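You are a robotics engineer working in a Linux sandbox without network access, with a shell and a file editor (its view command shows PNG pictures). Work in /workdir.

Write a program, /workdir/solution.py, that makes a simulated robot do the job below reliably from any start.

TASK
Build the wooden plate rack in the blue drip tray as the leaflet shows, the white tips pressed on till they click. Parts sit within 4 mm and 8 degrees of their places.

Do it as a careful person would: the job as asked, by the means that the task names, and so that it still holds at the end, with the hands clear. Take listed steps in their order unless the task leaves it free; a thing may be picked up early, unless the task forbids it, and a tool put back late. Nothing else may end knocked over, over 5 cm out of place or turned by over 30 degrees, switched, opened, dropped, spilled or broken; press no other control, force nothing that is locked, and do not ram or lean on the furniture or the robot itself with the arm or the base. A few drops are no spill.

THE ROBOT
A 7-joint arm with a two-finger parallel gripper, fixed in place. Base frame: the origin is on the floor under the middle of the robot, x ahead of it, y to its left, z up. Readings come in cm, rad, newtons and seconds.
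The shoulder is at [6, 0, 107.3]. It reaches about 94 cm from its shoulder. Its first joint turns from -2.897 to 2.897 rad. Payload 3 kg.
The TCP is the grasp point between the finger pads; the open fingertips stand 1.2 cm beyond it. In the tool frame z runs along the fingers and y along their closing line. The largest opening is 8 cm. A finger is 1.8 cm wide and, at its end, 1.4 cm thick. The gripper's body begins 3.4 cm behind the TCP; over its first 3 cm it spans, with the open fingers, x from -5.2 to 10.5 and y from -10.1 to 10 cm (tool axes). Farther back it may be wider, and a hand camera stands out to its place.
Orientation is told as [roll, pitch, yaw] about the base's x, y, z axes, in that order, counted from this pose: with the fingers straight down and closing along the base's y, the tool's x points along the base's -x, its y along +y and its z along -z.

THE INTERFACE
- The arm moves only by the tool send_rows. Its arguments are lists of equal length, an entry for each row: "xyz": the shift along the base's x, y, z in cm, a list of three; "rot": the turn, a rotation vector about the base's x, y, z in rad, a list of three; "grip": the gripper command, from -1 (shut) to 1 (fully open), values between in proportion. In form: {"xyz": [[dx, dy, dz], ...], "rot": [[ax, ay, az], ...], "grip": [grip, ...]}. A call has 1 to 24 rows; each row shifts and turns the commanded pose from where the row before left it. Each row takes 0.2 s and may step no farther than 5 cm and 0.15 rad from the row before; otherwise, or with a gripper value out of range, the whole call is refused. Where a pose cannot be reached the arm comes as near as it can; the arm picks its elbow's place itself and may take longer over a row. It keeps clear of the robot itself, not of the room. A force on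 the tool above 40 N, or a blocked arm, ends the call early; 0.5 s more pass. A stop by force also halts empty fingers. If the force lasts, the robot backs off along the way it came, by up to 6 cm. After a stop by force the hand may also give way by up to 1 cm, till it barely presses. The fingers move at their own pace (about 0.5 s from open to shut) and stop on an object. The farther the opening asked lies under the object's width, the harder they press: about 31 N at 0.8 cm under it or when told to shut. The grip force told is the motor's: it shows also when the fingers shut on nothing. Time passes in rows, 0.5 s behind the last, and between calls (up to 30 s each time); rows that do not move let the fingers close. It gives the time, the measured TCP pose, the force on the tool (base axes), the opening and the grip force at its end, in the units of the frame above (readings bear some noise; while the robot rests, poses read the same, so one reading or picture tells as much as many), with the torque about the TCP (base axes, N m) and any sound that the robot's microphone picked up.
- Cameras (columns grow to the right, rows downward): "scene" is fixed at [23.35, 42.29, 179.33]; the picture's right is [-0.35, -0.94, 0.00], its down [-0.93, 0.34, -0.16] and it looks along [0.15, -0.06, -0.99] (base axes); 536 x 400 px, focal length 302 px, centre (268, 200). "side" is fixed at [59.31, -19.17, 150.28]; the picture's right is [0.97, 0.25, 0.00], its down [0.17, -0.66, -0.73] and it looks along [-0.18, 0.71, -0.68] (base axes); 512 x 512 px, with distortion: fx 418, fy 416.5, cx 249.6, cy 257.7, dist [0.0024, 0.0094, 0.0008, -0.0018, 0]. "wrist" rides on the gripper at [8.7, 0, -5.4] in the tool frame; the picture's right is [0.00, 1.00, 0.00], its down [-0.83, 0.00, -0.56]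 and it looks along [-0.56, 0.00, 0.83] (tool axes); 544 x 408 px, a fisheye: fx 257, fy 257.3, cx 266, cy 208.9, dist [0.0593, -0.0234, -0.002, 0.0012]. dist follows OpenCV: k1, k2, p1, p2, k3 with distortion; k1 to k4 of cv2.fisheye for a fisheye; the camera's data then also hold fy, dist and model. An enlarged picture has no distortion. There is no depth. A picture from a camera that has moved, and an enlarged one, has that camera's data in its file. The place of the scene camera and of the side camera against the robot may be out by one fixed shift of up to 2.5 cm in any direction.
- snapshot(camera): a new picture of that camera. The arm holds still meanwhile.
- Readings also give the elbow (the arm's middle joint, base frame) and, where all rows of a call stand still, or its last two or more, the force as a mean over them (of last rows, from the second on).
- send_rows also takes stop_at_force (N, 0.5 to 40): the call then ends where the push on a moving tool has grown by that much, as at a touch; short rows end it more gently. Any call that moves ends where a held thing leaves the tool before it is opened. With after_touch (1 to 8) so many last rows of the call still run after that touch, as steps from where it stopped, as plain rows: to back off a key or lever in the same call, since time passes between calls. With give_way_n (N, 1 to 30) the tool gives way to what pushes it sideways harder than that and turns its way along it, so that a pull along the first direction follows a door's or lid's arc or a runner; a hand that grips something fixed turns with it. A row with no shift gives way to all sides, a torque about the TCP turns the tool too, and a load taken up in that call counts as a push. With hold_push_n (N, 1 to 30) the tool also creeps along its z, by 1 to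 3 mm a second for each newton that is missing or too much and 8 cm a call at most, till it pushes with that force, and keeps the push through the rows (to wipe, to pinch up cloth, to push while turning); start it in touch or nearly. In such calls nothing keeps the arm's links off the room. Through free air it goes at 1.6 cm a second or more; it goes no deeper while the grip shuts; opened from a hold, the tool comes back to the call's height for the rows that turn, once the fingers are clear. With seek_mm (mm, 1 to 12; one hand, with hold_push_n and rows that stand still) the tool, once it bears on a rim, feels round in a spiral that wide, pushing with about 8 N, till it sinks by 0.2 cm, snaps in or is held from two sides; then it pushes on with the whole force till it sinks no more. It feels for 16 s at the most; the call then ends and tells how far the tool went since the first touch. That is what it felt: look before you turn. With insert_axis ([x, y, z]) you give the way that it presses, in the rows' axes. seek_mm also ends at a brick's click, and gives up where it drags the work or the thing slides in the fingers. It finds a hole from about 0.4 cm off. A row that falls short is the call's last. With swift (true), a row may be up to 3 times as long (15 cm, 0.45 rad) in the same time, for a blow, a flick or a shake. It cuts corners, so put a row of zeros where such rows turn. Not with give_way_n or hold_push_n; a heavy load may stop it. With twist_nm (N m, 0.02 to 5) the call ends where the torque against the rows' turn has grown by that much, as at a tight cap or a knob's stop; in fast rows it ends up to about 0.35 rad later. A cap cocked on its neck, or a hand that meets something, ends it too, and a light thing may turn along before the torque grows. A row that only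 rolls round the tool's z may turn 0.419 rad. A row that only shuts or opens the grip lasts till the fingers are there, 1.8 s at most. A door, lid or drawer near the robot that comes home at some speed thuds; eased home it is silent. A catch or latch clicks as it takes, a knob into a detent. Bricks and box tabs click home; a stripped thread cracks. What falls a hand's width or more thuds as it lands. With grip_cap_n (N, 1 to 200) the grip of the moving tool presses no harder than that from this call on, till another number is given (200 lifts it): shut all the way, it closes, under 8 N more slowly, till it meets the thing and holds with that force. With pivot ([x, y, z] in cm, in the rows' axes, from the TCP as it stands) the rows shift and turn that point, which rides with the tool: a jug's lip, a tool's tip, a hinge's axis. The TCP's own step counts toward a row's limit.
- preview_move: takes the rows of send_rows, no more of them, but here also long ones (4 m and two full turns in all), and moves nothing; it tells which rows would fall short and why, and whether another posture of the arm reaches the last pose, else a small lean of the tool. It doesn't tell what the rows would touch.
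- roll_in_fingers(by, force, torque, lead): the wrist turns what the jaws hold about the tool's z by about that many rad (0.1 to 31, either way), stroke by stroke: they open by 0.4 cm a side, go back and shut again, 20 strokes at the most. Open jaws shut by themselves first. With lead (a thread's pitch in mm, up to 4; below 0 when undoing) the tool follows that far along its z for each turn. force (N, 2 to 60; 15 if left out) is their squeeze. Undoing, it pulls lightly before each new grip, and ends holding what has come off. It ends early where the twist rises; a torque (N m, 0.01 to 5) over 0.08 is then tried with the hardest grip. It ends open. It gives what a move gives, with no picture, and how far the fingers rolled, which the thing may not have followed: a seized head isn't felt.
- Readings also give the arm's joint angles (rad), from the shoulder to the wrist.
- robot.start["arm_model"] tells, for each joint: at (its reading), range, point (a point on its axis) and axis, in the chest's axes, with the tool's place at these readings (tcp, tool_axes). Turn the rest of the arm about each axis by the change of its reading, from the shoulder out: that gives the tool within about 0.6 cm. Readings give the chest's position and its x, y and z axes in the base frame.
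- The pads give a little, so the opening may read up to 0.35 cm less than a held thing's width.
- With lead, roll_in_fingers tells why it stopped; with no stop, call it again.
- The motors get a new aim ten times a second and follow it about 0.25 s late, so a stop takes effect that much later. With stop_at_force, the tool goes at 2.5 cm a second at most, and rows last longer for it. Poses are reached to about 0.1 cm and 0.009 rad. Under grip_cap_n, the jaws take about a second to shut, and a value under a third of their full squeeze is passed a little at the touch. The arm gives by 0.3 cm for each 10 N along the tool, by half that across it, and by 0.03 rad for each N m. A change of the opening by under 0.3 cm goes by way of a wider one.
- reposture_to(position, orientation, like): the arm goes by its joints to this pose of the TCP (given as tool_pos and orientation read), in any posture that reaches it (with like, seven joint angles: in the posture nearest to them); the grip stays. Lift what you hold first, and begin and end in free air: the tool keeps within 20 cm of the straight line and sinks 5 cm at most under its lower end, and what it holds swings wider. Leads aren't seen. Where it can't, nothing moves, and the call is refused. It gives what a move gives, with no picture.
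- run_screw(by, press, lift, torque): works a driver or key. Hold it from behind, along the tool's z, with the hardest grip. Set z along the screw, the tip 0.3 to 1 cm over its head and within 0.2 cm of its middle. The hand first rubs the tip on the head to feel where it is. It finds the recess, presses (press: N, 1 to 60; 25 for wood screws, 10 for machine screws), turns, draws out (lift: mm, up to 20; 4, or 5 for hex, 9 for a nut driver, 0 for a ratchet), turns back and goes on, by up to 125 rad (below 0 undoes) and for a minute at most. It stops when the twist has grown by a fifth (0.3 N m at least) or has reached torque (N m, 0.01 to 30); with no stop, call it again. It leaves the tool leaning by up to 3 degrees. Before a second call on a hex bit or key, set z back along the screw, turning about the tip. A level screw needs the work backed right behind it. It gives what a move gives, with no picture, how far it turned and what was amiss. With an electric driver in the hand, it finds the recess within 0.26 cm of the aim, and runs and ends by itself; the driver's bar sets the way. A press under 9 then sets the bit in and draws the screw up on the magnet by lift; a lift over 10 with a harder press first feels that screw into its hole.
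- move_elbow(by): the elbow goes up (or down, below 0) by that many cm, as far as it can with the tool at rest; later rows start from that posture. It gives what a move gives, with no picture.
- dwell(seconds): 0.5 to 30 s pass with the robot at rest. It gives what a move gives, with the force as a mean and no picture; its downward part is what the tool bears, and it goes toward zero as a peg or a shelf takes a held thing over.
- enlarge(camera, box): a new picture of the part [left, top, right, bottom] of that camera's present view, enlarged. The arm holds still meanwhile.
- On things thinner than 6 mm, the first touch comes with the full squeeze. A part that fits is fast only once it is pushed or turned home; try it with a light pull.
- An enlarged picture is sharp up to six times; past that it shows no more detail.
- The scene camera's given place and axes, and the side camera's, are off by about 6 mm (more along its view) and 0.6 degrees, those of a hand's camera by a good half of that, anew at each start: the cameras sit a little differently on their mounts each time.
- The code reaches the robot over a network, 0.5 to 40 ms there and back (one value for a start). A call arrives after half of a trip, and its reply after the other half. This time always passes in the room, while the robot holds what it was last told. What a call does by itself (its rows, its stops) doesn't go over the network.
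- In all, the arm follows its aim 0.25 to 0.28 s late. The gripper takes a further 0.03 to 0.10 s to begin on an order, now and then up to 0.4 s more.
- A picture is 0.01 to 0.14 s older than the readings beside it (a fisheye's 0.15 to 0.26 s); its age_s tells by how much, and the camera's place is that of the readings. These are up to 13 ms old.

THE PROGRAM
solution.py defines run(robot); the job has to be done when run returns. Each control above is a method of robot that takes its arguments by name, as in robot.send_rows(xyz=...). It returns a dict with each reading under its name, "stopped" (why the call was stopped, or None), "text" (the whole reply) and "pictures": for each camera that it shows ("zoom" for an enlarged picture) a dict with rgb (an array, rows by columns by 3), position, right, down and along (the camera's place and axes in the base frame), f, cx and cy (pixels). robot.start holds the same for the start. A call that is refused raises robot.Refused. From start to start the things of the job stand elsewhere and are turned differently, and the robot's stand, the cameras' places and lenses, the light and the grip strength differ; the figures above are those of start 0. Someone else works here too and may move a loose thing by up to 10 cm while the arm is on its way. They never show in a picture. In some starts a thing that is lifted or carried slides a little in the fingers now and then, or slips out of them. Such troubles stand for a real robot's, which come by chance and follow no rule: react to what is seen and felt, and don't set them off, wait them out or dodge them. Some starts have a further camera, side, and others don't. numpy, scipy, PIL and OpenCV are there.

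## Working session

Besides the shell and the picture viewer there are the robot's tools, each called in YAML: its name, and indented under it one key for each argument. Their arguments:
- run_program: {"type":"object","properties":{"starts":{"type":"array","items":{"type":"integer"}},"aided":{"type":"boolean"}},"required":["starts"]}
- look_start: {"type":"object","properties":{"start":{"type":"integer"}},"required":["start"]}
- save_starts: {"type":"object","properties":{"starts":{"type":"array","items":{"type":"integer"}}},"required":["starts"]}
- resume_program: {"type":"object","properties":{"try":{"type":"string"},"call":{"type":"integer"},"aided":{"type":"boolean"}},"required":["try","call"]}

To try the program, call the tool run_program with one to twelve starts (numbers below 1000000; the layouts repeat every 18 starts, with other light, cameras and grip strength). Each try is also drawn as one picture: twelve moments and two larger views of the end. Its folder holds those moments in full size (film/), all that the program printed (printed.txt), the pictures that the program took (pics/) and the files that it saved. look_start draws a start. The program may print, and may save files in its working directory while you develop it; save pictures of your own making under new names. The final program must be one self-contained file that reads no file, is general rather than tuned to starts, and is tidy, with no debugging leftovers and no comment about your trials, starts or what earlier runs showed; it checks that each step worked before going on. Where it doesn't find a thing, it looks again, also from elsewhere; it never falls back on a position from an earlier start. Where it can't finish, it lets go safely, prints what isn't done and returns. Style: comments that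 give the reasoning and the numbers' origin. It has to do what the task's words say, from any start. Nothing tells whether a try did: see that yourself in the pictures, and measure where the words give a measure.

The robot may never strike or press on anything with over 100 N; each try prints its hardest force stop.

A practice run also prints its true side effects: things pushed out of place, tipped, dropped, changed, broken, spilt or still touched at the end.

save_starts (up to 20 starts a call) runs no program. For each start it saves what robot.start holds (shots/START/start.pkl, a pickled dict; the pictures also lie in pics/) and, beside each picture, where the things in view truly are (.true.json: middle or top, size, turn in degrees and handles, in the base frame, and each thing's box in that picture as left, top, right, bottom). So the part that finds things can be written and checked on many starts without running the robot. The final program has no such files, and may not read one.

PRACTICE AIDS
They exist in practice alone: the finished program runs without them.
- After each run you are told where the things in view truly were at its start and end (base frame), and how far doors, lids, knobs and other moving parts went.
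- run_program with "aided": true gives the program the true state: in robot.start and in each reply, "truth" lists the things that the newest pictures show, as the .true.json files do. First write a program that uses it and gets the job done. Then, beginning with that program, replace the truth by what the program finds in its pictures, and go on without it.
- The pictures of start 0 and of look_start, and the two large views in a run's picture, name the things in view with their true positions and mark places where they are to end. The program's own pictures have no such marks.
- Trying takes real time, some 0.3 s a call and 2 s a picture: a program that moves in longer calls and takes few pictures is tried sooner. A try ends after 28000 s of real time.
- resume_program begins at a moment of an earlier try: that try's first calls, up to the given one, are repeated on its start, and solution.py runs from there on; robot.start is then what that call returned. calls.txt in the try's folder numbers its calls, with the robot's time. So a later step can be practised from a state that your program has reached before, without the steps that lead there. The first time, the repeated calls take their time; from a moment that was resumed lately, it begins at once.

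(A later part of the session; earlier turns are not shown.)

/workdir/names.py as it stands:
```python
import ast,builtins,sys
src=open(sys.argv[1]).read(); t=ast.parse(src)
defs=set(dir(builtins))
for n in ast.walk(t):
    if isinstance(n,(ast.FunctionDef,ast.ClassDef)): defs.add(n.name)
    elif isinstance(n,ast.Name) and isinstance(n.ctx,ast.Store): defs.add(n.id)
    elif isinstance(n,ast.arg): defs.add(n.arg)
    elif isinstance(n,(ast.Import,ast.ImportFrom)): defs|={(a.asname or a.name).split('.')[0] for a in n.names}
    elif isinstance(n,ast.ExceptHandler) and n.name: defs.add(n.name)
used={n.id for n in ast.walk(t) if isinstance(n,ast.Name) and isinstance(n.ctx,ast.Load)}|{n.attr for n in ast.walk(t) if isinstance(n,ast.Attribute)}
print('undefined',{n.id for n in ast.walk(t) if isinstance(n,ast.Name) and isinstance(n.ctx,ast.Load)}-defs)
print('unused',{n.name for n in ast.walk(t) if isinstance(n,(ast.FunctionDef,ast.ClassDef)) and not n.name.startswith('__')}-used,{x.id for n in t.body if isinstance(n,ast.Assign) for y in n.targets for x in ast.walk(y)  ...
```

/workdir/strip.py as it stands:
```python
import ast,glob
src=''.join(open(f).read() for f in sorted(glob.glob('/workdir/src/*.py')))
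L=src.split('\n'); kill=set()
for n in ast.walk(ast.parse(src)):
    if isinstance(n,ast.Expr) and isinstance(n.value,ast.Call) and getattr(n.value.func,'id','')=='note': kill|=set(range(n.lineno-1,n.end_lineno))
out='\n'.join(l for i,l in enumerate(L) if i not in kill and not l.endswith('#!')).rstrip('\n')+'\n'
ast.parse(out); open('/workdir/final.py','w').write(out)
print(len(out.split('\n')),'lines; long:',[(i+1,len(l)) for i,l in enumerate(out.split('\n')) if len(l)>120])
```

```bash
cd /workdir && cat src/h_eyes.py | grep -v "#!$"
```

```text
# ---------------------------------------------------------------------------------------------
# What is where

# The share of a model's edge points that lie on an edge is 0.4 to 0.9 where the thing is, and
# under 0.25 on other things. A find's merit is that share times its pattern's likeness.
MATCH = 0.33
MERIT = dict.fromkeys(PATTERNS, 0.2) | {"cup": 0.15, "tray": 0.12, "tip": 0.1}
LOOSE = ("stand", "rail", "foot", "cup", "tip")
# For a fallen part: each pattern that it may show, with the quarter turns that it may then have made.
RESTS = {"foot": {"foot": (0, 1, 3)}, "rail": {"rail": (0, 1, 2, 3)}, "dowel": {"dowel": (1,)}, "peg": {"peg": (1,)},
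         "tip": {"tip": (0,)}, "cup": {"cup": (0,), "lying cup": (1,)}}


def matches(thing, share, count):
    """The cup has the bench's colour, so less of its outline shows."""
    return count >= 12 and share >= (0.23 if thing.kind == "cup" else MATCH)


class Scene:
    """The things on the bench, as far as the hand camera has shown them."""

    def __init__(self, robot, arm):
        self.robot, self.arm = robot, arm
        self.mount = Mount(arm.pose, robot.start["pictures"]["wrist"])
        self.things, self.lost = [], []
        self.tray = self.ring = self.bench = None
        self.tray_home = None  # where the tray would stand if the hand had not moved it
        self.surveys = 0

    def all(self, *kinds):
        return [t for t in self.things if t.kind in kinds]

    def snapshot(self):
        picture = self.robot.snapshot(camera="wrist")["pictures"]["wrist"]
        return View(picture, self.mount, self.arm.pose.p, self.arm.width)

    def enlarge(self, points):
        """An enlarged picture of the square round these points."""
        whole = self.robot.start["pictures"]["wrist"]
        size = np.array(whole["rgb"].shape[1::-1])
        pixels = np.clip(to_pixels(whole, (self.arm.pose * self.mount.true).local(points)), 0, size)
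        half = np.clip(np.ptp(pixels, axis=0).max() / 2, 45, size[1] / 2)
        middle = np.clip((pixels.min(0) + pixels.max(0)) / 2, half, size - half)
        corners = [int(v) for v in (*(middle - half), *(middle + half))]
        picture = self.robot.enlarge(camera="wrist", box=corners)["pictures"]["zoom"]
        return View(picture, self.mount, self.arm.pose.p, self.arm.width)

    def station(self, target, height, tilt=0.3, twist=0.0):
        """The hand's pose from which the camera, this high over the target, looks at it."""
        pose = hand_pose((0, 0, 0), self.arm.bearing(target) + twist, tilt)
        camera = pose * self.mount.true
        pose = pose.shifted(target + camera.R[:, 2] * height / camera.R[2, 2] - camera.p)
        while (self.arm.slack(pose) < 3 or not self.clears_leaflet(pose)) and self.arm.radius(pose.p) > 40:
            pose = pose.shifted(-self.arm.outward(pose.p))
        return pose

    def clears_leaflet(self, hand):
        """The leaflet is the one thing that is too tall to pass over."""
        arm = self.arm
        solids = sum(hand_solids(arm.opening), [])
        if arm.held:
            load = arm.seat(corners_of(arm.held.solids))
            solids.append(box(*np.stack([load.min(0), load.max(0)], 1).ravel()))
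        return all(distance_to(hand.local(t.points()[::3]), solid) > 1.0
                   for t in self.all("leaflet") for solid in solids)

    def fly(self, goal, by_way_of=None):
        """Goes to rest at a pose that is high over all things, as the present one or by_way_of is."""
        arm = self.arm
        stops = arm.detour(by_way_of or arm.pose, goal, self.clears_leaflet)
        # The arm follows 0.25 s late and so cuts corners: it is to be clear before it turns off.
        stops = [by_way_of] + stops if by_way_of else stops[1:]
        if not arm.move(*stops, rest=3):
            raise Trouble(f"the arm was stopped on its way ({arm.reply['stopped']})")

    def view_from(self, pose):
        self.fly(pose)
        return self.snapshot()

    def sight_tray(self):
        """The tray's rough pose: from the first pictures, else by looking round."""
        arm, pictures = self.arm, self.robot.start["pictures"]
        # As a first guess, the bench is some 30 cm under the hand.
        level = flat(*arm.shoulder[:2], arm.pose.p[2] - 31)
        views = [View(pictures["wrist"], self.mount, arm.pose.p, arm.width), View(pictures["scene"])]
        sightings = sorted(filter(None, (rough_tray(v, level, 110) for v in views)), key=lambda s: -s[0])
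        aims = [s[1].p for s in sightings] + [
            (level * flat(0, 0, 0, arm.bearing(arm.pose.p) + turn))((70, 0, 0)) for turn in (0, -0.7, -1.4, 0.7)]
        for aim in aims:
            view = self.view_from(self.station(aim, 42))
            seen = rough_tray(view, flat(*aim), 50)
            if seen and seen[0] > 0.3:
                if np.linalg.norm(seen[1].p - aim) > 8:
                    view = self.view_from(self.station(seen[1].p, 42))
                    seen = rough_tray(view, flat(*seen[1].p), 40) or seen
                pose = seen[1]
                return view, pose * flat(0, 0, 0, np.pi * (pose.R[:, 1] @ arm.outward(pose.p) < 0))
        raise Trouble("the tray is not to be seen")

    def fit_tray(self, rough, views):
        """Fits the tray, and roughly the camera's mount, to views from all round."""
        # The sight lines to the tray's middle meet at about its true height.
        across, aims, turns = [0.01 * np.eye(3)], [0.01 * (rough.p + UP)], [0.0]
        for view in views:
            seen = rough_tray(view, flat(*rough.p), 30)
            if seen and seen[0] > 0.4:
                way = unit(seen[1].p + UP - view.camera.p)
                across.append(np.eye(3) - np.outer(way, way))
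                aims.append(across[-1] @ view.camera.p)
                turns.append(wrap(2 * (seen[1].yaw - rough.yaw)) / 2)
        start = flat(*np.linalg.solve(sum(across), sum(aims)) - UP, rough.yaw + np.median(turns))
        results = []
        for rise in (0.0, -1.5, 1.5, -3.0, 3.0):
            tray, self.mount.true = Thing("tray", start.raised(rise)), self.mount.told
            for mount, widths in ((None, (1.2, 0.9, 0.6)), (self.mount, (0.6, 0.4)), (self.mount, (0.25, 0.15, 0.08))):
                share = fit([Freedom([tray], tray.pose, (1, 1, 1, 0, 0, 0.05))], views, [], mount, widths)[tray][0]
            results.append((share, tray, self.mount.true))
        share, tray, self.mount.true = max(results, key=lambda result: result[0])
        note("tray", [(r[0], r[1].pose.p[2]) for r in results], self.mount.error())
        if share < 0.5:
            raise Trouble("the tray's outline does not fit")
        return tray

    def survey(self):
        """Finds the bench's height, calibrates the camera and finds all parts."""
        self.mount.true, self.mount.doubt = self.mount.told, 0.45
        first, rough = self.sight_tray()
        aside = (0, 4, -4)[self.surveys % 3]  # after a failed survey it looks from elsewhere
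        self.surveys += 1
        views = [first] + [self.view_from(self.station(rough((x, aside - 2, 0)), 38)) for x in (-28, 28)]
        views += [self.view_from(self.station(rough((aside, -12, 1)), 30, tilt, twist))
                  for twist, tilt in ((-1.5, 0.45), (1.5, 0.45), (3.0, 0.1))]
        tray = self.tray = self.fit_tray(rough, views)
        self.mount.doubt = 0.2
        rings = [Thing("ring", tray.pose * flat(0, 0, 0, turn) * flat(0, RING_Y, 0)) for turn in (0, np.pi)]
        shares = [locate(on_bench(ring, 0.05, 0), views, [tray])[0] for ring in rings]
        tray.pose = tray.pose * flat(0, 0, 0, np.pi * np.argmax(shares))
        self.ring = Thing("ring", tray.pose * flat(0, RING_Y, 0), tray)
        self.things, self.bench = [tray, self.ring], Bench(tray, views)

        for kind in ("leaflet", "stand", "stand", "rail", "rail", "foot", "foot", "cup"):
            self.add(kind, views)
        self.calibrate()
        for thing, shift in itertools.product(self.all("tray", "leaflet", *LOOSE), (0.6, 0.15)):
            self.measure(thing, views, shift)
        self.fill_stands(views)
        for foot in self.all("foot"):
            scan_along(foot, views, self.things)
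        self.bench.map(views, self.things)
        self.tray_home = tray.pose.p
        for _ in range(2):
            self.add("tip", views)

    def add(self, kind, views):
        """Finds one more thing of a kind; if need be in further pictures, which join the views."""
        refuted = []
        for x, y in ((None, None), (-32, 10), (32, 10), (-22, -18), (22, -18), (0, 5)):
            if x is not None:
                views.append(self.view_from(self.station(self.tray.pose((x, y, 0)), 36, 0.15)))
            for _ in range(3):
                thing, merit = find(kind, self.bench, views, self.things + refuted)
                note("find", kind, merit)
                if merit < MERIT[kind]:
                    break
                if kind != "tip" or self.confirm(thing):
                    return self.things.append(thing)
                refuted.append(thing)
        if kind != "leaflet":
            raise Trouble(f"a {kind} is not to be seen")

    def confirm(self, thing):
        """Measures a small thing in a close-up. False if it is something else."""
        self.fly(self.station(thing.pose.p, 28, 0.25))
        view = self.enlarge(thing.pose([(x, y, 1) for x in (-2.5, 2.5) for y in (-2.5, 2.5)]))
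        share, count = self.measure(thing, [view], 0.3)
        note("confirm", thing.kind, thing.pose.p, share, count)
        return share > 0.48 and count >= 12

    def calibrate(self):
        """Fits the camera's mount to close-ups of a rail's holes, taken from four sides."""
        rails = self.all("rail")
        aim = min((r.pose.p for r in rails), key=lambda p: np.linalg.norm(p - self.tray.pose.p))
        near = aim + [(x, y, 2) for x in (-10, 10) for y in (-10, 10)]
        views = []
        for twist, tilt in ((3.0, 0.1), (1.5, 0.45), (0.0, 0.0), (-1.5, 0.45)):
            self.fly(self.station(aim, 27, tilt, twist))
            views.append(self.enlarge(near))
        level = Freedom(rails + [self.tray], self.tray.pose, (0, 0, 0.5, 0, 0, 0))
        each = [on_bench(t, 0.5, 0.03) for t in rails] + [on_bench(self.tray, 0.5, 0.03, [self.ring])]
        scores = fit([level] + each, views, self.things, self.mount, (0.2, 0.12, 0.08, 0.04, 0.03, 0.03))
        if max(scores[rail][0] for rail in rails) < 0.45:
            raise Trouble("the hand camera's calibration does not fit")
        self.bench.top = self.tray.pose.p[2]
        for thing in self.things:
            thing.pose = thing.pose.raised(self.bench.top - thing.pose.p[2])
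        self.bench.chart.frame.p[2] = self.bench.top

    def fill_stands(self, views):
        """Notes the rods in the stands' holes. The two darkest are the pegs."""
        rods = [Thing("dowel", stand.pose * flat(*hole), stand)
                for stand in self.all("stand") for hole in HOLES["stand"]]
        shades = [brightness_along(rod, views, rods, np.arange(4, 8.2, 0.5))[0] for rod in rods]
        for rank, k in enumerate(np.argsort(shades)):
            self.things.append(Thing("peg" if rank < 2 else "dowel", rods[k].pose, rods[k].home))
            rods[k].settle_on(None)

    def measure(self, thing, views, shift=0.15):
        """Fits a standing thing's pose near where it was. If it does not match, it keeps the old one."""
        old = thing.pose
        # The tray's own outline is soft; its ring and the parts in it have sharper edges.
        helpers = [t for t in thing.family() if thing is self.tray and t.kind in ("ring", "foot", "rail")]
        share, count = locate(on_bench(thing, shift, 0.6 * shift / thing.size, helpers), views, self.things)
        if not matches(thing, share, count):
            thing.move_to(old)
        return share, count

    def measure_well(self, thing, views):
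        """measure, with a wider search too: a narrow one can lock on a shadow beside an edge."""
        near, pose = self.measure(thing, views, 0.1), thing.pose
        wide = self.measure(thing, views, 0.28)
        if wide[0] > near[0] + 0.05 and wide[1] >= 30:
            return wide
        thing.move_to(pose)
        return near

    def measure_rod(self, rod, views):
        """measure for a rod in a hole. If that matches poorly, it may lean: by 0.16 rad at most, in a stand."""
        start = rod.pose
        straight, pose = self.measure(rod, views, 0.1), rod.pose
        if straight[0] < 0.55:
            rod.move_to(start)
            freedom = Freedom(rod.family(), Pose(start(UP)), (0.05, 0.05, 0, 0.08, 0.08, 0))
            leaning = locate(freedom, views, self.things)
            note("lean", straight[0], leaning, rod.pose.R[:2, 2])
            if leaning[0] > straight[0] + 0.08 and matches(rod, *leaning):
                return leaning
            rod.move_to(pose)
        return straight

    def follow(self, thing, views):
        """Finds a loose thing anew within 13 cm of where it was. True if it is found."""
        kind, old = thing.kind, thing.pose
        others = [t for t in self.things if t not in thing.family()]
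        half = 13 + PATTERNS[kind][3]
        chart = Chart(flat(*old.p[:2], self.bench.top), half, half, 0.4 if kind == "tray" else 0.2)
        best = MERIT[kind], None
        for likeness, pose in candidates(kind, chart, views, self.bench, others, 12):
            if likeness <= best[0] or np.linalg.norm((pose.p - old.p)[:2]) > 13:
                continue
            # The patterns are the same turned half round, so the nearer way is taken.
            thing.move_to(pose * flat(0, 0, 0, np.pi * (pose.R[:, 0] @ old.R[:, 0] < 0)))
            share, count = self.measure(thing, views, 0.6 if kind == "tray" else 0.25)
            if matches(thing, share, count) and likeness * share > best[0]:
                best = likeness * share, thing.pose
        thing.move_to(best[1] or old)
        if thing is self.tray:
            self.tray_home = self.tray_home + thing.pose.p - old.p
        if best[1] and kind in BARS:
            scan_along(thing, views, self.things)
            self.measure(thing, views)
        return bool(best[1])

    def refresh(self, view):
        """Checks the loose things that the view shows well. Returns those that were moved or are gone."""
        changed = []
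        for thing in [t for t in self.all("tray", *LOOSE) if t.home is None and t is not self.arm.held]:
            ray = thing.pose(thing.middle) - view.camera.p
            if thing.quarters or np.linalg.norm(ray) > 42 or not view.shows(thing.corners()).any():
                continue
            old = thing.pose
            share, count = self.measure(thing, [view], 0.1)
            whole = count > 0.55 * len(thing.edges(old.local(view.camera.p))[0])
            if matches(thing, share, count) or not whole:
                thing.move_to(old)  # measuring is left to a look that is aimed at the thing
            else:
                self.follow(thing, [view])
                changed.append(thing)
        return changed

    # ----- lost parts

    def lose(self, part):
        part.settle_on(None)
        self.things.remove(part)
        self.lost.append(part)

    def free_holes(self, *kinds):
        """Each hole in these kinds of things that holds no rod, as (host, place in the host)."""
        return [(host, hole) for host in self.all(*kinds) for hole in HOLES[host.kind]
                if all(np.linalg.norm(rod.pose.p - host.pose(hole)) > 1 for rod in self.all(*RODS))]

    def resting_poses(self, part, pattern, views, middle):
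        """Where a fallen part's pattern shows round a point. Yields (likeness, quarters, is level, pose)."""
        kind, half, sides = part.kind, 16 + PATTERNS[pattern][3], RESTS[part.kind][pattern]
        ends = [flat(0, 0, 0, turn) for turn in ((0, np.pi) if kind == "peg" else (0,))]
        sizes = np.abs(rolled(kind, sides[0]).R @ part.solids[0][1])
        known = [t for t in self.things if kind != "dowel" or t.kind != "stand"]
        # It lies on the bench or on a stand, or has come down with one end on something.
        for rise in (0.0, 0.7, 1.4, 2.1, STAND_H) if any(sides) else (0.0,):
            chart = Chart(flat(*middle[:2], self.bench.top + rise), half, half, 0.2)
            level = rise in (0, STAND_H)
            lean = np.eye(3)[sizes[:2].argmin()] * np.arcsin(rise / sizes.max())
            for likeness, ground in candidates(pattern, chart, views, self.bench, known, 3 if kind in BARS else 6):
                ground = ground.raised(TRAY_FLOOR * (rise == 0 and self.in_tray(ground.p)))
                for side, end, sign in itertools.product(sides, ends, (0,) if level else (-1, 1)):
                    yield likeness, side, level, ground * end * Pose(R=rot(sign * lean)) * rolled(kind, side)

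    def in_tray(self, point):
        return (np.abs(self.tray.pose.local(point)[:2]) < (15, 10)).all()

    def settle(self, part, views, level):
        """Fits a fallen part closely. A level one may turn out to lean, if that matches clearly better."""
        if part.kind in BARS:
            scan_along(part, views, self.things)
        match, pose = locate(on_bench(part, 0.15, 0.01), views, self.things), part.pose
        if not (part.kind in BARS or part.quarters):
            return match
        axis, turn = pose.R[:, part.solids[0][1].argmax()], 0.4 / part.size
        freedom = Freedom([part], flat(*part.centre, np.arctan2(axis[1], axis[0])), (0.1, 0.2, 0.5, 0, turn, 0))
        locate(freedom, views, self.things)
        if part.kind in RODS:  # it may bridge two things; wide windows let both of its ends find their height
            freedom = Freedom([part], freedom.frame, (0.4, 0.4, 0.8, 0, 0.2, 0.05))
            fit([freedom], views, self.things, widths=(0.5, 0.3, 0.15, 0.08))
        spread = (0.2, 0.2, 0.2, 0.1 * (part.kind in BARS), turn / 4, turn / 2)
        free = locate(Freedom([part], freedom.frame, spread), views, self.things)
        if free[0] - 0.08 > match[0] - 0.08 * (not level) and part.corners()[:, 2].min() > self.bench.top - 0.25:
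            return free[0] - 0.08, free[1]
        part.pose = pose
        return match[0] - 0.08 * (not level), match[1]

    def guesses(self, part, views, middle):
        """Fits the part in turn to each way in which it may have come to rest. Yields the match and its home."""
        if part.kind in RODS:
            seats = self.free_holes(*HOLES)
        else:
            seats = [(peg, SHOULDER) for peg in self.all("peg") if part.kind == "tip" and not peg.riders]
        for host, seat in seats:
            part.pose = host.pose * flat(*seat)
            yield (self.measure_rod if part.kind in RODS else self.measure_well)(part, views), host
            if host.kind == "stand":  # it may also stand loose beside the hole
                part.pose = host.pose * flat(*seat[:2], STAND_H)
                locate(on_bench(part, 1.2, 0), views, self.things)
                yield locate(on_bench(part, 0.1, 0), views, self.things), host
        best = {}  # for each side that may be up, level and leaning: the merit and the pose
        rests = [self.resting_poses(part, pattern, views, middle) for pattern in RESTS[part.kind]]
        for likeness, side, level, pose in itertools.chain(*rests):
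            merit = best.get((side, level), (0.1,))[0]
            if likeness > merit:
                part.pose = pose
                share, _ = locate(on_bench(part, 0.3, 0.25 / part.size), views, self.things)
                if likeness * share > merit:
                    best[side, level] = likeness * share, part.pose
        for (_, level), (merit, part.pose) in best.items():
            note("  start", _, level, merit, part.centre)
            if merit > 0.7 * max(merit for merit, _ in best.values()):
                yield self.settle(part, views, level), self.tray if self.in_tray(part.centre) else None

    def seek(self, part, views, middle):
        """Sets a lost part to where these views of the bench round a point show it. True if they do."""
        last, best = part.pose, (5.0, None, None)
        # The cup's outline is faint, and a tip is only 12 px wide unless the picture is enlarged.
        even = 0.22 if part.kind == "cup" or part.kind == "tip" and not views[0].is_enlarged else 0.4
        for (share, count), home in self.guesses(part, views, middle):
            note("guess", share, count, part.quarters, part.centre, part.pose.R[2])
            if part.kind == "cup" and part.quarters:  # only its slots tell its ends apart
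                ends = [Thing("cup", pose) for pose in (part.pose, end_for_end(part.pose, CUP_H))]
                contrasts = [slot_contrast(end, views) for end in ends]
                note("slots", contrasts)
                part.pose = ends[np.argmax(contrasts)].pose
                share *= abs(contrasts[0] - contrasts[1]) > 0.08
            # Each edge point that matches speaks for a guess, and each that doesn't against it.
            evidence = (share - even) * count
            if evidence > best[0] and share > even + 0.05 and count >= 40:
                best = evidence, part.pose, home
        part.pose = best[1] or last
        part.settle_on(best[2])
        return bool(best[1])
```

```bash
cd /workdir && python3 strip.py && python3 names.py final.py && cp final.py solution.py && cp -r src old/src8 && grep -n -i "note(\|#!\|pickle\|open(\|truth\|trial\|debug" solution.py; md5sum solution.py
```

```text
2365 lines; long: []
undefined set()
unused set() set()
fbf3ef0ae7cc263e72df5ea159fea8a4  solution.py
```

run_program:
  starts: [120,121,122,123,124,125,126,127,128,129,130,131]

```text
start 120: the program ran to its end; ended at 905 s after 493 calls; force stops 0; side effects: none; picture: runs/031_start120/film.png
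truly, at the start (base frame, cm): blue drip tray middle [54.9, 54.6, 74.8], turned -45.0 degrees; rack foot middle [40.2, 78.1, 76.0], turned -176.0 degrees; rack rail middle [43.5, 35.9, 75.0], turned -43.0 degrees; pale dowel middle [19.5, 65.5, 78.8], turned -44.0 degrees; pale dowel middle [23.1, 62.0, 78.8], turned -44.0 degrees; pale dowel middle [23.0, 69.1, 78.8], turned -44.0 degrees; pale dowel middle [26.6, 65.6, 78.8], turned -44.0 degrees; pale dowel middle [26.4, 72.7, 78.8], turned -44.0 degrees; dark peg middle [30.0, 69.3, 80.5], turned -44.0 degrees; rack foot middle [71.5, 43.1, 76.0], turned -45.0 degrees; rack rail middle [43.6, 43.1, 75.0], turned -45.0 degrees; pale dowel middle [70.4, 22.0, 78.8], turned -14.0 degrees; pale dowel middle [75.3, 20.9, 78.8], turned -14.0 degrees; pale dowel middle [71.6, 26.9, 78.8], turned -14.0 degrees; pale dowel middle [76.4, 25.7, 78.8], turned -14.0 degrees; pale dowel middle [72.7, 31.8, 78.8], turned -14.0 degrees
truly, at the end (base frame, cm): blue drip tray middle [53.0, 52.7, 74.8], turned -46.0 degrees; rack foot middle [61.7, 43.8, 76.4], turned -46.0 degrees; rack rail middle [58.5, 58.0, 77.8], turned 134.0 degrees; pale dowel middle [52.2, 64.4, 81.3], turned -46.0 degrees; pale dowel middle [58.5, 58.0, 81.3], turned -46.0 degrees; pale dowel middle [53.4, 53.2, 81.3], turned -105.0 degrees; pale dowel middle [50.2, 56.4, 81.3], turned 179.0 degrees; pale dowel middle [55.3, 61.2, 81.3], turned -76.0 degrees; dark peg middle [39.7, 57.4, 80.8], turned -61.0 degrees; rack foot middle [44.4, 61.8, 76.4], turned -46.0 degrees; rack rail middle [53.4, 53.2, 77.8], turned -46.0 degrees; pale dowel middle [61.6, 54.7, 81.3], turned -15.0 degrees; pale dowel middle [59.6, 46.8, 81.3], turned 14.0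 degrees; pale dowel middle [56.5, 50.0, 81.3], turned 29.0 degrees; pale dowel middle [47.1, 59.7, 81.3], turned 134.0 degrees; pale dowel middle [64.7, 51.4, 81.3], turned -106.0 degrees
Trouble: the tray did not slide all the way.
The rack is built.

start 121: the program ran to its end; ended at 838 s after 458 calls; force stops 0; side effects: none; picture: runs/031_start121/film.png
truly, at the start (base frame, cm): blue drip tray middle [53.5, 46.0, 74.8], turned -45.0 degrees; rack foot middle [39.1, 62.7, 76.0], turned -43.0 degrees; rack rail middle [26.4, 43.1, 75.0], turned 137.0 degrees; pale dowel middle [19.8, 57.6, 78.8], turned -38.0 degrees; pale dowel middle [23.7, 54.5, 78.8], turned -38.0 degrees; pale dowel middle [22.9, 61.6, 78.8], turned -38.0 degrees; pale dowel middle [26.8, 58.4, 78.8], turned -38.0 degrees; pale dowel middle [26.0, 65.5, 78.8], turned -38.0 degrees; dark peg middle [30.0, 62.4, 80.5], turned -38.0 degrees; rack foot middle [70.3, 32.9, 76.0], turned -35.0 degrees; rack rail middle [40.1, 39.0, 75.0], turned -45.0 degrees; pale dowel middle [70.0, 22.2, 78.8], turned -39.0 degrees; pale dowel middle [73.9, 19.1, 78.8], turned -39.0 degrees; pale dowel middle [73.2, 26.1, 78.8], turned -39.0 degrees; pale dowel middle [77.1, 22.9, 78.8], turned -39.0 degrees; pale dowel middle [76.4, 30.0, 78.8], turned -39.0 degrees
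truly, at the end (base frame, cm): blue drip tray middle [53.5, 46.0, 74.8], turned -45.0 degrees; rack foot middle [44.7, 54.9, 76.4], turned -44.0 degrees; rack rail middle [58.8, 51.4, 77.8], turned -45.0 degrees; pale dowel middle [47.5, 52.8, 81.3], turned -75.0 degrees; pale dowel middle [52.4, 57.7, 81.3], turned -75.0 degrees; pale dowel middle [53.9, 46.5, 81.3], turned -165.0 degrees; pale dowel middle [60.2, 40.2, 81.3], turned 120.0 degrees; pale dowel middle [50.7, 49.6, 81.3], turned -75.0 degrees; dark peg middle [40.1, 50.2, 80.8], turned -43.0 degrees; rack foot middle [62.5, 37.3, 76.4], turned -45.0 degrees; rack rail middle [53.9, 46.5, 77.8], turned 135.0 degrees; pale dowel middle [55.6, 54.5, 81.3], turned 15.0 degrees; pale dowel middle [65.2, 45.0, 81.3], turned -44.0 degrees; pale dowel middle [62.0, 48.2, 81.3], turned -165.0 degrees; pale dowel middle [57.0, 43.3, 81.3], turned 136.0 degrees; pale dowel middle [58.8, 51.4, 81.3], turned -135.0 degrees
The rack is built.

start 122: the program ran to its end; ended at 822 s after 445 calls; force stops 0; side effects: none; picture: runs/031_start122/film.png
truly, at the start (base frame, cm): blue drip tray middle [48.5, 52.9, 74.8], turned -42.0 degrees; rack foot middle [35.6, 67.2, 76.0], turned 130.0 degrees; rack rail middle [31.0, 39.4, 75.0], turned -43.0 degrees; pale dowel middle [16.0, 62.9, 78.8], turned -45.0 degrees; pale dowel middle [19.5, 59.4, 78.8], turned -45.0 degrees; pale dowel middle [19.5, 66.5, 78.8], turned -45.0 degrees; pale dowel middle [23.1, 62.9, 78.8], turned -45.0 degrees; pale dowel middle [23.1, 70.0, 78.8], turned -45.0 degrees; dark peg middle [26.6, 66.5, 80.5], turned -45.0 degrees; rack foot middle [70.5, 46.3, 76.0], turned -39.0 degrees; rack rail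 middle [37.9, 40.5, 75.0], turned -45.0 degrees; pale dowel middle [59.6, 23.6, 78.8], turned -67.0 degrees; pale dowel middle [61.6, 19.0, 78.8], turned -67.0 degrees; pale dowel middle [64.2, 25.6, 78.8], turned -67.0 degrees; pale dowel middle [66.1, 21.0, 78.8], turned -67.0 degrees; pale dowel middle [68.7, 27.5, 78.8], turned -67.0 degrees
truly, at the end (base frame, cm): blue drip tray middle [48.5, 52.9, 74.8], turned -42.0 degrees; rack foot middle [39.3, 61.4, 76.4], turned -41.0 degrees; rack rail middle [53.6, 58.7, 77.8], turned -42.0 degrees; pale dowel middle [46.9, 64.7, 81.3], turned -42.0 degrees; pale dowel middle [53.6, 58.7, 81.3], turned -42.0 degrees; pale dowel middle [48.9, 53.5, 81.3], turned -102.0 degrees; pale dowel middle [45.6, 56.5, 81.3], turned -176.0 degrees; pale dowel middle [50.2, 61.7, 81.3], turned -71.0 degrees; dark peg middle [35.0, 56.5, 80.8], turned -57.0 degrees; rack foot middle [57.9, 44.7, 76.4], turned -41.0 degrees; rack rail middle [48.9, 53.5, 77.8], turned -42.0 degrees; pale dowel middle [60.3, 52.8, 81.3], turned -72.0 degrees; pale dowel middle [52.3, 50.5, 81.3], turned -72.0 degrees; pale dowel middle [55.7, 47.5, 81.3], turned -132.0 degrees; pale dowel middle [42.2, 59.4, 81.3], turned -177.0 degrees; pale dowel middle [56.9, 55.7, 81.3], turned -132.0 degrees
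The rack is built.

start 123: the program ran to its end; ended at 832 s after 449 calls; force stops 0; side effects: none; picture: runs/031_start123/film.png
truly, at the start (base frame, cm): blue drip tray middle [44.8, 52.2, 74.8], turned -48.0 degrees; rack foot middle [22.6, 60.1, 76.0], turned -38.0 degrees; rack rail middle [36.3, 28.3, 75.0], turned -43.0 degrees; pale dowel middle [11.1, 67.2, 78.8], turned -54.0 degrees; pale dowel middle [14.0, 63.1, 78.8], turned -54.0 degrees; pale dowel middle [15.1, 70.1, 78.8], turned -54.0 degrees; pale dowel middle [18.1, 66.1, 78.8], turned -54.0 degrees; pale dowel middle [19.2, 73.1, 78.8], turned -54.0 degrees; dark peg middle [22.1, 69.0, 80.5], turned -54.0 degrees; rack foot middle [58.2, 37.5, 76.0], turned -40.0 degrees; rack rail middle [32.3, 39.9, 75.0], turned -41.0 degrees; pale dowel middle [55.7, 26.6, 78.8], turned -61.0 degrees; pale dowel middle [58.2, 22.2, 78.8], turned -61.0 degrees; pale dowel middle [60.1, 29.0, 78.8], turned -61.0 degrees; pale dowel middle [62.5, 24.6, 78.8], turned -61.0 degrees; pale dowel middle [64.5, 31.4, 78.8], turned -61.0 degrees
truly, at the end (base frame, cm): blue drip tray middle [44.8, 52.2, 74.8], turned -48.0 degrees; rack foot middle [36.5, 61.5, 76.4], turned -47.0 degrees; rack rail middle [50.4, 57.3, 77.8], turned 132.0 degrees; pale dowel middle [42.2, 55.9, 81.3], turned -48.0 degrees; pale dowel middle [47.3, 60.6, 81.3], turned -63.0 degrees; pale dowel middle [39.1, 59.3, 81.3], turned -108.0 degrees; pale dowel middle [45.2, 52.6, 81.3], turned -168.0 degrees; pale dowel middle [44.3, 63.9, 81.3], turned -78.0 degrees; dark peg middle [31.7, 57.2, 80.8], turned -63.0 degrees; rack foot middle [53.3, 43.0, 76.4], turned -48.0 degrees; rack rail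 middle [45.2, 52.6, 77.8], turned -48.0 degrees; pale dowel middle [56.5, 50.6, 81.3], turned -18.0 degrees; pale dowel middle [51.3, 46.0, 81.3], turned -48.0 degrees; pale dowel middle [50.4, 57.3, 81.3], turned -108.0 degrees; pale dowel middle [48.2, 49.3, 81.3], turned 118.0 degrees; pale dowel middle [53.4, 54.0, 81.3], turned -77.0 degrees
The rack is built.

start 124: the program ran to its end; ended at 1097 s after 567 calls; force stops 0; side effects: none; picture: runs/031_start124/film.png
truly, at the start (base frame, cm): blue drip tray middle [56.7, 53.3, 74.8], turned -47.0 degrees; rack foot middle [41.4, 70.7, 76.0], turned -50.0 degrees; rack rail middle [35.0, 44.1, 75.0], turned 136.0 degrees; pale dowel middle [16.3, 61.8, 78.8], turned -47.0 degrees; pale dowel middle [19.7, 58.1, 78.8], turned -47.0 degrees; pale dowel middle [20.0, 65.2, 78.8], turned -47.0 degrees; pale dowel middle [23.4, 61.5, 78.8], turned -47.0 degrees; pale dowel middle [23.6, 68.6, 78.8], turned -47.0 degrees; dark peg middle [27.0, 64.9, 80.5], turned -47.0 degrees; rack foot middle [60.9, 19.2, 76.0], turned 61.0 degrees; rack rail middle [40.0, 45.7, 75.0], turned -47.0 degrees; pale dowel middle [62.8, 27.9, 78.8], turned -40.0 degrees; pale dowel middle [66.6, 24.7, 78.8], turned -40.0 degrees; pale dowel middle [66.0, 31.7, 78.8], turned -40.0 degrees; pale dowel middle [69.8, 28.5, 78.8], turned -40.0 degrees; pale dowel middle [69.2, 35.6, 78.8], turned -40.0 degrees
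truly, at the end (base frame, cm): blue drip tray middle [54.8, 51.4, 74.8], turned -46.0 degrees; rack foot middle [46.2, 60.5, 76.4], turned -46.0 degrees; rack rail middle [60.3, 56.6, 77.8], turned 134.0 degrees; pale dowel middle [61.4, 25.4, 76.2], turned 77.0 degrees; pale dowel middle [54.0, 63.1, 81.3], turned -47.0 degrees; pale dowel middle [20.0, 65.2, 78.8], turned -47.0 degrees; pale dowel middle [23.4, 61.5, 78.8], turned -47.0 degrees; pale dowel middle [58.4, 48.6, 81.3], turned -136.0 degrees; dark peg middle [27.0, 64.9, 80.5], turned -47.0 degrees; rack foot middle [63.5, 42.5, 76.4], turned -47.0 degrees; rack rail middle [55.3, 51.9, 77.8], turned -46.0 degrees; pale dowel middle [63.4, 53.3, 81.3], turned -46.0 degrees; pale dowel middle [57.1, 59.8, 81.3], turned 13.0 degrees; pale dowel middle [60.2, 56.6, 81.3], turned -106.0 degrees; pale dowel middle [61.5, 45.3, 81.3], turned 149.0 degrees; pale dowel middle [66.5, 50.1, 81.3], turned -106.0 degrees
Trouble: the dowel 3 of the front rail did not go in.
Trouble: the dowel did not go in.
Trouble: the dowel did not go in.
Trouble: the dowel did not go in.
Trouble: the dowel did not go in.
Trouble: the dowel did not go in.
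Trouble: the dowel did not go in.
Trouble: the dowel did not go in.
Trouble: the dowel did not go in.
Trouble: the dowel did not go in.
Trouble: the dowel did not go in.
Trouble: the dowel did not go in.
Not done: dowel 3 of the front rail, dowel 4 of the front rail, dowel 5 of the front rail, left peg, right peg, left tip, right tip, cup.

start 125: the program ran to its end; ended at 841 s after 458 calls; force stops 0; side effects: none; picture: runs/031_start125/film.png
truly, at the start (base frame, cm): blue drip tray middle [57.5, 46.7, 74.8], turned -51.0 degrees; rack foot middle [44.0, 62.1, 76.0], turned -42.0 degrees; rack rail middle [37.0, 33.8, 75.0], turned -41.0 degrees; pale dowel middle [29.7, 64.2, 78.8], turned -49.0 degrees; pale dowel middle [33.0, 60.4, 78.8], turned -49.0 degrees; pale dowel middle [33.5, 67.5, 78.8], turned -49.0 degrees; pale dowel middle [36.8, 63.7, 78.8], turned -49.0 degrees; pale dowel middle [37.3, 70.7, 78.8], turned -49.0 degrees; dark peg middle [40.6, 66.9, 80.5], turned -49.0 degrees; rack foot middle [72.0, 30.9, 76.0], turned -45.0 degrees; rack rail middle [48.1, 31.4, 75.0], turned -47.0 degrees; pale dowel middle [63.5, 15.0, 78.8], turned -52.0 degrees; pale dowel middle [66.5, 11.1, 78.8], turned -52.0 degrees; pale dowel middle [67.4, 18.1, 78.8], turned -52.0 degrees; pale dowel middle [70.5, 14.1, 78.8], turned -52.0 degrees; pale dowel middle [71.4, 21.1, 78.8], turned -52.0 degrees
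truly, at the end (base frame, cm): blue drip tray middle [57.5, 46.7, 74.8], turned -51.0 degrees; rack foot middle [65.5, 37.1, 76.4], turned -50.0 degrees; rack rail middle [63.3, 51.5, 77.8], turned -50.0 degrees; pale dowel middle [60.4, 55.0, 81.3], turned -110.0 degrees; pale dowel middle [57.6, 58.4, 81.3], turned -65.0 degrees; pale dowel middle [57.9, 47.0, 81.3], turned -111.0 degrees; pale dowel middle [60.7, 43.5, 81.3], turned 131.0 degrees; pale dowel middle [55.0, 50.4, 81.3], turned -95.0 degrees; dark peg middle [44.5, 52.2, 80.8], turned -50.0 degrees; rack foot middle [49.5, 56.3, 76.4], turned -50.0 degrees; rack rail middle [57.9, 47.0, 77.8], turned 130.0 degrees; pale dowel middle [63.3, 51.5, 81.3], turned -50.0 degrees; pale dowel middle [63.6, 40.1, 81.3], turned -21.0 degrees; pale dowel middle [69.0, 44.6, 81.3], turned -169.0 degrees; pale dowel middle [52.1, 53.8, 81.3], turned 175.0 degrees; pale dowel middle [66.2, 48.0, 81.3], turned -80.0 degrees
The rack is built.

start 126: the program ran to its end; ended at 512 s after 134 calls; force stops 0; side effects: none; picture: runs/031_start126/film.png
truly, at the start (base frame, cm): blue drip tray middle [51.6, 58.1, 74.8], turned -45.0 degrees; rack foot middle [28.5, 62.3, 76.0], turned -52.0 degrees; rack rail middle [40.3, 42.9, 75.0], turned -45.0 degrees; pale dowel middle [11.4, 67.1, 78.8], turned -61.0 degrees; pale dowel middle [13.9, 62.7, 78.8], turned -61.0 degrees; pale dowel middle [15.8, 69.5, 78.8], turned -61.0 degrees; pale dowel middle [18.2, 65.1, 78.8], turned -61.0 degrees; pale dowel middle [20.2, 71.9, 78.8], turned -61.0 degrees; dark peg middle [22.6, 67.6, 80.5], turned -61.0 degrees; rack foot middle [66.6, 45.9, 76.0], turned -38.0 degrees; rack rail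 middle [41.0, 48.5, 75.0], turned -43.0 degrees; pale dowel middle [61.8, 24.2, 78.8], turned -14.0 degrees; pale dowel middle [66.6, 23.0, 78.8], turned -14.0 degrees; pale dowel middle [63.0, 29.0, 78.8], turned -14.0 degrees; pale dowel middle [67.8, 27.9, 78.8], turned -14.0 degrees; pale dowel middle [64.2, 33.9, 78.8], turned -14.0 degrees
truly, at the end (base frame, cm): blue drip tray middle [51.6, 58.2, 74.8], turned -45.0 degrees; rack foot middle [60.5, 49.3, 76.4], turned -45.0 degrees; rack rail middle [52.0, 58.6, 77.8], turned -45.0 degrees; pale dowel middle [11.4, 67.1, 78.8], turned -61.0 degrees; pale dowel middle [13.9, 62.7, 78.8], turned -61.0 degrees; pale dowel middle [15.8, 69.5, 78.8], turned -61.0 degrees; pale dowel middle [18.2, 65.1, 78.8], turned -61.0 degrees; pale dowel middle [20.2, 71.9, 78.8], turned -61.0 degrees; dark peg middle [22.6, 67.6, 80.5], turned -61.0 degrees; rack foot middle [42.8, 67.0, 76.4], turned -45.0 degrees; rack rail middle [42.7, 50.0, 75.0], turned -47.0 degrees; pale dowel middle [61.8, 24.2, 78.8], turned -14.0 degrees; pale dowel middle [66.6, 23.0, 78.8], turned -14.0 degrees; pale dowel middle [63.0, 29.0, 78.8], turned -14.0 degrees; pale dowel middle [67.8, 27.9, 78.8], turned -14.0 degrees; pale dowel middle [64.2, 33.9, 78.8], turned -14.0 degrees
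Trouble: the rail has slipped out of the fingers.
Trouble: there is no room to set the rail aside.
Trouble: there is no room to set the rail aside.
Trouble: there is no room to set the rail aside.
Trouble: there is no room to set the rail aside.
Trouble: there is no room to set the rail aside.
Trouble: there is no room to set the rail aside.
Not done: back rail, dowel 1 of the back rail, dowel 2 of the back rail, dowel 3 of the back rail, dowel 4 of the back rail, dowel 5 of the back rail, dowel 1 of the front rail, dowel 2 of the front rail, dowel 3 of the front rail, dowel 4 of the front rail, dowel 5 of the front rail, left peg, right peg, left tip, right tip, cup.

start 127: the program ran to its end; ended at 1102 s after 505 calls; force stops 0; side effects: none; picture: runs/031_start127/film.png
truly, at the start (base frame, cm): blue drip tray middle [46.1, 55.4, 74.8], turned -49.0 degrees; rack foot middle [32.5, 71.9, 76.0], turned 134.0 degrees; rack rail middle [19.8, 49.7, 75.0], turned 136.0 degrees; pale dowel middle [10.8, 75.0, 78.8], turned -58.0 degrees; pale dowel middle [13.5, 70.8, 78.8], turned -58.0 degrees; pale dowel middle [15.1, 77.7, 78.8], turned -58.0 degrees; pale dowel middle [17.7, 73.5, 78.8], turned -58.0 degrees; pale dowel middle [19.3, 80.4, 78.8], turned -58.0 degrees; dark peg middle [22.0, 76.2, 80.5], turned -58.0 degrees; rack foot middle [68.5, 40.3, 76.0], turned -38.0 degrees; rack rail middle [29.3, 48.6, 75.0], turned -41.0 degrees; pale dowel middle [47.7, 27.8, 78.8], turned -46.0 degrees; pale dowel middle [51.2, 24.2, 78.8], turned -46.0 degrees; pale dowel middle [51.3, 31.3, 78.8], turned -46.0 degrees; pale dowel middle [54.8, 27.7, 78.8], turned -46.0 degrees; pale dowel middle [54.9, 34.8, 78.8], turned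 -46.0 degrees
truly, at the end (base frame, cm): blue drip tray middle [46.1, 55.4, 74.8], turned -49.0 degrees; rack foot middle [38.0, 65.0, 76.4], turned -49.0 degrees; rack rail middle [51.9, 60.5, 77.8], turned 131.0 degrees; pale dowel middle [46.6, 56.0, 81.3], turned -49.0 degrees; pale dowel middle [48.9, 63.9, 81.3], turned -64.0 degrees; pale dowel middle [43.6, 59.3, 81.3], turned -109.0 degrees; pale dowel middle [45.9, 67.3, 81.3], turned -169.0 degrees; pale dowel middle [40.7, 62.8, 81.3], turned -64.0 degrees; dark peg middle [33.1, 60.8, 80.8], turned -64.0 degrees; rack foot middle [54.4, 46.2, 76.4], turned -49.0 degrees; rack rail middle [46.6, 56.0, 77.8], turned -49.0 degrees; pale dowel middle [54.8, 57.1, 81.3], turned 11.0 degrees; pale dowel middle [52.5, 49.2, 81.3], turned -34.0 degrees; pale dowel middle [51.9, 60.5, 81.3], turned -109.0 degrees; pale dowel middle [49.5, 52.6, 81.3], turned 176.0 degrees; pale dowel middle [57.8, 53.8, 81.3], turned -109.0 degrees
Trouble: the rail has slipped out of the fingers.
The rack is built.

start 128: the program ran to its end; ended at 847 s after 453 calls; force stops 0; side effects: none; picture: runs/031_start128/film.png
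truly, at the start (base frame, cm): blue drip tray middle [51.6, 52.5, 74.8], turned -41.0 degrees; rack foot middle [29.8, 60.9, 76.0], turned -47.0 degrees; rack rail middle [32.4, 39.6, 75.0], turned 134.0 degrees; pale dowel middle [22.7, 70.6, 78.8], turned -33.0 degrees; pale dowel middle [26.9, 67.9, 78.8], turned -33.0 degrees; pale dowel middle [25.4, 74.8, 78.8], turned -33.0 degrees; pale dowel middle [29.6, 72.1, 78.8], turned -33.0 degrees; pale dowel middle [28.1, 79.0, 78.8], turned -33.0 degrees; dark peg middle [32.3, 76.3, 80.5], turned -33.0 degrees; rack foot middle [63.1, 36.9, 76.0], turned -44.0 degrees; rack rail middle [44.1, 36.5, 75.0], turned -45.0 degrees; pale dowel middle [61.7, 26.6, 78.8], turned -81.0 degrees; pale dowel middle [62.5, 21.7, 78.8], turned -81.0 degrees; pale dowel middle [66.7, 27.4, 78.8], turned -81.0 degrees; pale dowel middle [67.4, 22.5, 78.8], turned -81.0 degrees; pale dowel middle [71.6, 28.2, 78.8], turned -81.0 degrees
truly, at the end (base frame, cm): blue drip tray middle [51.6, 52.5, 74.8], turned -41.0 degrees; rack foot middle [42.2, 60.7, 76.4], turned -41.0 degrees; rack rail middle [56.4, 58.0, 77.8], turned 138.0 degrees; pale dowel middle [53.0, 61.0, 81.3], turned -86.0 degrees; pale dowel middle [56.4, 58.0, 81.3], turned -101.0 degrees; pale dowel middle [48.5, 55.8, 81.3], turned -102.0 degrees; pale dowel middle [49.7, 63.9, 81.3], turned -162.0 degrees; pale dowel middle [45.1, 58.8, 81.3], turned -101.0 degrees; dark peg middle [56.5, 39.3, 80.8], turned -71.0 degrees; rack foot middle [60.9, 44.1, 76.4], turned -41.0 degrees; rack rail middle [51.9, 52.8, 77.8], turned 138.0 degrees; pale dowel middle [63.2, 52.0, 81.3], turned -72.0 degrees; pale dowel middle [59.8, 55.0, 81.3], turned -86.0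 degrees; pale dowel middle [58.6, 46.8, 81.3], turned -131.0 degrees; pale dowel middle [51.9, 52.8, 81.3], turned -176.0 degrees; pale dowel middle [55.2, 49.8, 81.3], turned -146.0 degrees
The rack is built.

start 129: the program ran to its end; ended at 844 s after 455 calls; force stops 1, the hardest at 40 N; side effects: none; picture: runs/031_start129/film.png
truly, at the start (base frame, cm): blue drip tray middle [53.4, 47.0, 74.8], turned -44.0 degrees; rack foot middle [38.6, 71.5, 76.0], turned -165.0 degrees; rack rail middle [35.8, 33.7, 75.0], turned -39.0 degrees; pale dowel middle [23.7, 57.4, 78.8], turned -29.0 degrees; pale dowel middle [28.1, 55.0, 78.8], turned -29.0 degrees; pale dowel middle [26.1, 61.7, 78.8], turned -29.0 degrees; pale dowel middle [30.5, 59.3, 78.8], turned -29.0 degrees; pale dowel middle [28.6, 66.1, 78.8], turned -29.0 degrees; dark peg middle [32.9, 63.7, 80.5], turned -29.0 degrees; rack foot middle [58.0, 24.6, 76.0], turned -52.0 degrees; rack rail middle [43.0, 36.8, 75.0], turned -44.0 degrees; pale dowel middle [59.9, 12.8, 78.8], turned -42.0 degrees; pale dowel middle [63.6, 9.4, 78.8], turned -42.0 degrees; pale dowel middle [63.2, 16.5, 78.8], turned -42.0 degrees; pale dowel middle [66.9, 13.1, 78.8], turned -42.0 degrees; pale dowel middle [66.5, 20.2, 78.8], turned -42.0 degrees
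truly, at the end (base frame, cm): blue drip tray middle [53.4, 47.0, 74.8], turned -44.0 degrees; rack foot middle [44.4, 55.7, 76.4], turned -45.0 degrees; rack rail middle [58.6, 52.4, 77.8], turned -45.0 degrees; pale dowel middle [55.4, 55.5, 81.3], turned -29.0 degrees; pale dowel middle [52.2, 58.7, 81.3], turned -74.0 degrees; pale dowel middle [47.2, 53.6, 81.3], turned -134.0 degrees; pale dowel middle [50.4, 50.5, 81.3], turned 121.0 degrees; pale dowel middle [58.6, 52.3, 81.3], turned -134.0 degrees; dark peg middle [39.9, 51.0, 80.8], turned -30.0 degrees; rack foot middle [62.3, 38.3, 76.4], turned -45.0 degrees; rack rail middle [53.7, 47.3, 77.8], turned -44.0 degrees; pale dowel middle [65.0, 46.0, 81.3], turned -44.0 degrees; pale dowel middle [56.8, 44.2, 81.3], turned 30.0 degrees; pale dowel middle [53.6, 47.3, 81.3], turned -164.0 degrees; pale dowel middle [60.1, 41.0, 81.3], turned 136.0 degrees; pale dowel middle [61.8, 49.2, 81.3], turned -135.0 degrees
Trouble: the fingers did not close on the foot.
The rack is built.

start 130: the program ran to its end; ended at 992 s after 534 calls; force stops 0; side effects: none; picture: runs/031_start130/film.png
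truly, at the start (base frame, cm): blue drip tray middle [62.8, 52.0, 74.8], turned -48.0 degrees; rack foot middle [48.8, 68.5, 76.0], turned -55.0 degrees; rack rail middle [45.0, 39.7, 75.0], turned -39.0 degrees; pale dowel middle [27.6, 63.7, 78.8], turned -42.0 degrees; pale dowel middle [31.3, 60.3, 78.8], turned -42.0 degrees; pale dowel middle [31.0, 67.4, 78.8], turned -42.0 degrees; pale dowel middle [34.7, 64.0, 78.8], turned -42.0 degrees; pale dowel middle [34.4, 71.1, 78.8], turned -42.0 degrees; dark peg middle [38.1, 67.7, 80.5], turned -42.0 degrees; rack foot middle [78.6, 36.0, 76.0], turned -46.0 degrees; rack rail middle [53.4, 39.3, 75.0], turned -47.0 degrees; pale dowel middle [72.4, 20.9, 78.8], turned -39.0 degrees; pale dowel middle [76.3, 17.7, 78.8], turned -39.0 degrees; pale dowel middle [75.5, 24.8, 78.8], turned -39.0 degrees; pale dowel middle [79.4, 21.6, 78.8], turned -39.0 degrees; pale dowel middle [78.7, 28.7, 78.8], turned -39.0 degrees
truly, at the end (base frame, cm): blue drip tray middle [60.9, 50.2, 74.8], turned -47.0 degrees; rack foot middle [52.4, 59.5, 76.4], turned -47.0 degrees; rack rail middle [66.3, 55.4, 77.8], turned 133.0 degrees; pale dowel middle [63.2, 58.7, 81.3], turned -47.0 degrees; pale dowel middle [66.3, 55.4, 81.3], turned -47.0 degrees; pale dowel middle [55.1, 57.4, 81.3], turned -137.0 degrees; pale dowel middle [58.2, 54.0, 81.3], turned 177.0 degrees; pale dowel middle [60.2, 62.0, 81.3], turned -77.0 degrees; dark peg middle [47.6, 55.1, 80.8], turned -48.0 degrees; rack foot middle [69.4, 41.2, 76.4], turned -47.0 degrees; rack rail middle [61.3, 50.8, 77.8], turned -47.0 degrees; pale dowel middle [72.4, 48.9, 81.3], turned -18.0 degrees; pale dowel middle [69.4, 52.1, 81.3], turned -46.0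 degrees; pale dowel middle [61.3, 50.8, 81.3], turned 27.0 degrees; pale dowel middle [64.3, 47.5, 81.3], turned -167.0 degrees; pale dowel middle [67.3, 44.2, 81.3], turned -153.0 degrees
Trouble: the tray did not slide all the way.
The rack is built.

start 131: the program ran to its end; ended at 839 s after 456 calls; force stops 0; side effects: none; picture: runs/031_start131/film.png
truly, at the start (base frame, cm): blue drip tray middle [49.1, 51.3, 74.8], turned -45.0 degrees; rack foot middle [29.1, 62.8, 76.0], turned -48.0 degrees; rack rail middle [32.3, 40.0, 75.0], turned -50.0 degrees; pale dowel middle [15.6, 64.3, 78.8], turned -46.0 degrees; pale dowel middle [19.0, 60.7, 78.8], turned -46.0 degrees; pale dowel middle [19.2, 67.8, 78.8], turned -46.0 degrees; pale dowel middle [22.7, 64.2, 78.8], turned -46.0 degrees; pale dowel middle [22.8, 71.3, 78.8], turned -46.0 degrees; dark peg middle [26.3, 67.6, 80.5], turned -46.0 degrees; rack foot middle [64.3, 31.7, 76.0], turned -45.0 degrees; rack rail middle [37.1, 42.8, 75.0], turned -43.0 degrees; pale dowel middle [62.0, 17.9, 78.8], turned -35.0 degrees; pale dowel middle [66.1, 15.1, 78.8], turned -35.0 degrees; pale dowel middle [64.9, 22.0, 78.8], turned -35.0 degrees; pale dowel middle [69.0, 19.1, 78.8], turned -35.0 degrees; pale dowel middle [67.7, 26.1, 78.8], turned -35.0 degrees
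truly, at the end (base frame, cm): blue drip tray middle [49.2, 51.3, 74.8], turned -45.0 degrees; rack foot middle [58.0, 42.4, 76.4], turned -45.0 degrees; rack rail middle [54.4, 56.6, 77.8], turned -45.0 degrees; pale dowel middle [48.0, 62.9, 81.3], turned -45.0 degrees; pale dowel middle [54.3, 56.6, 81.3], turned -45.0 degrees; pale dowel middle [49.5, 51.6, 81.3], turned -105.0 degrees; pale dowel middle [46.3, 54.8, 81.3], turned -180.0 degrees; pale dowel middle [51.1, 59.7, 81.3], turned -76.0 degrees; dark peg middle [35.6, 55.4, 80.8], turned -60.0 degrees; rack foot middle [40.3, 60.0, 76.4], turned -45.0 degrees; rack rail middle [49.5, 51.6, 77.8], turned -45.0 degrees; pale dowel middle [57.6, 53.4, 81.3], turned 16.0 degrees; pale dowel middle [52.6, 48.4, 81.3], turned -30.0 degrees; pale dowel middle [55.8, 45.2, 81.3], turned -135.0 degrees; pale dowel middle [43.1, 58.0, 81.3], turned -165.0 degrees; pale dowel middle [60.8, 50.2, 81.3], turned -104.0 degrees
The rack is built.
```

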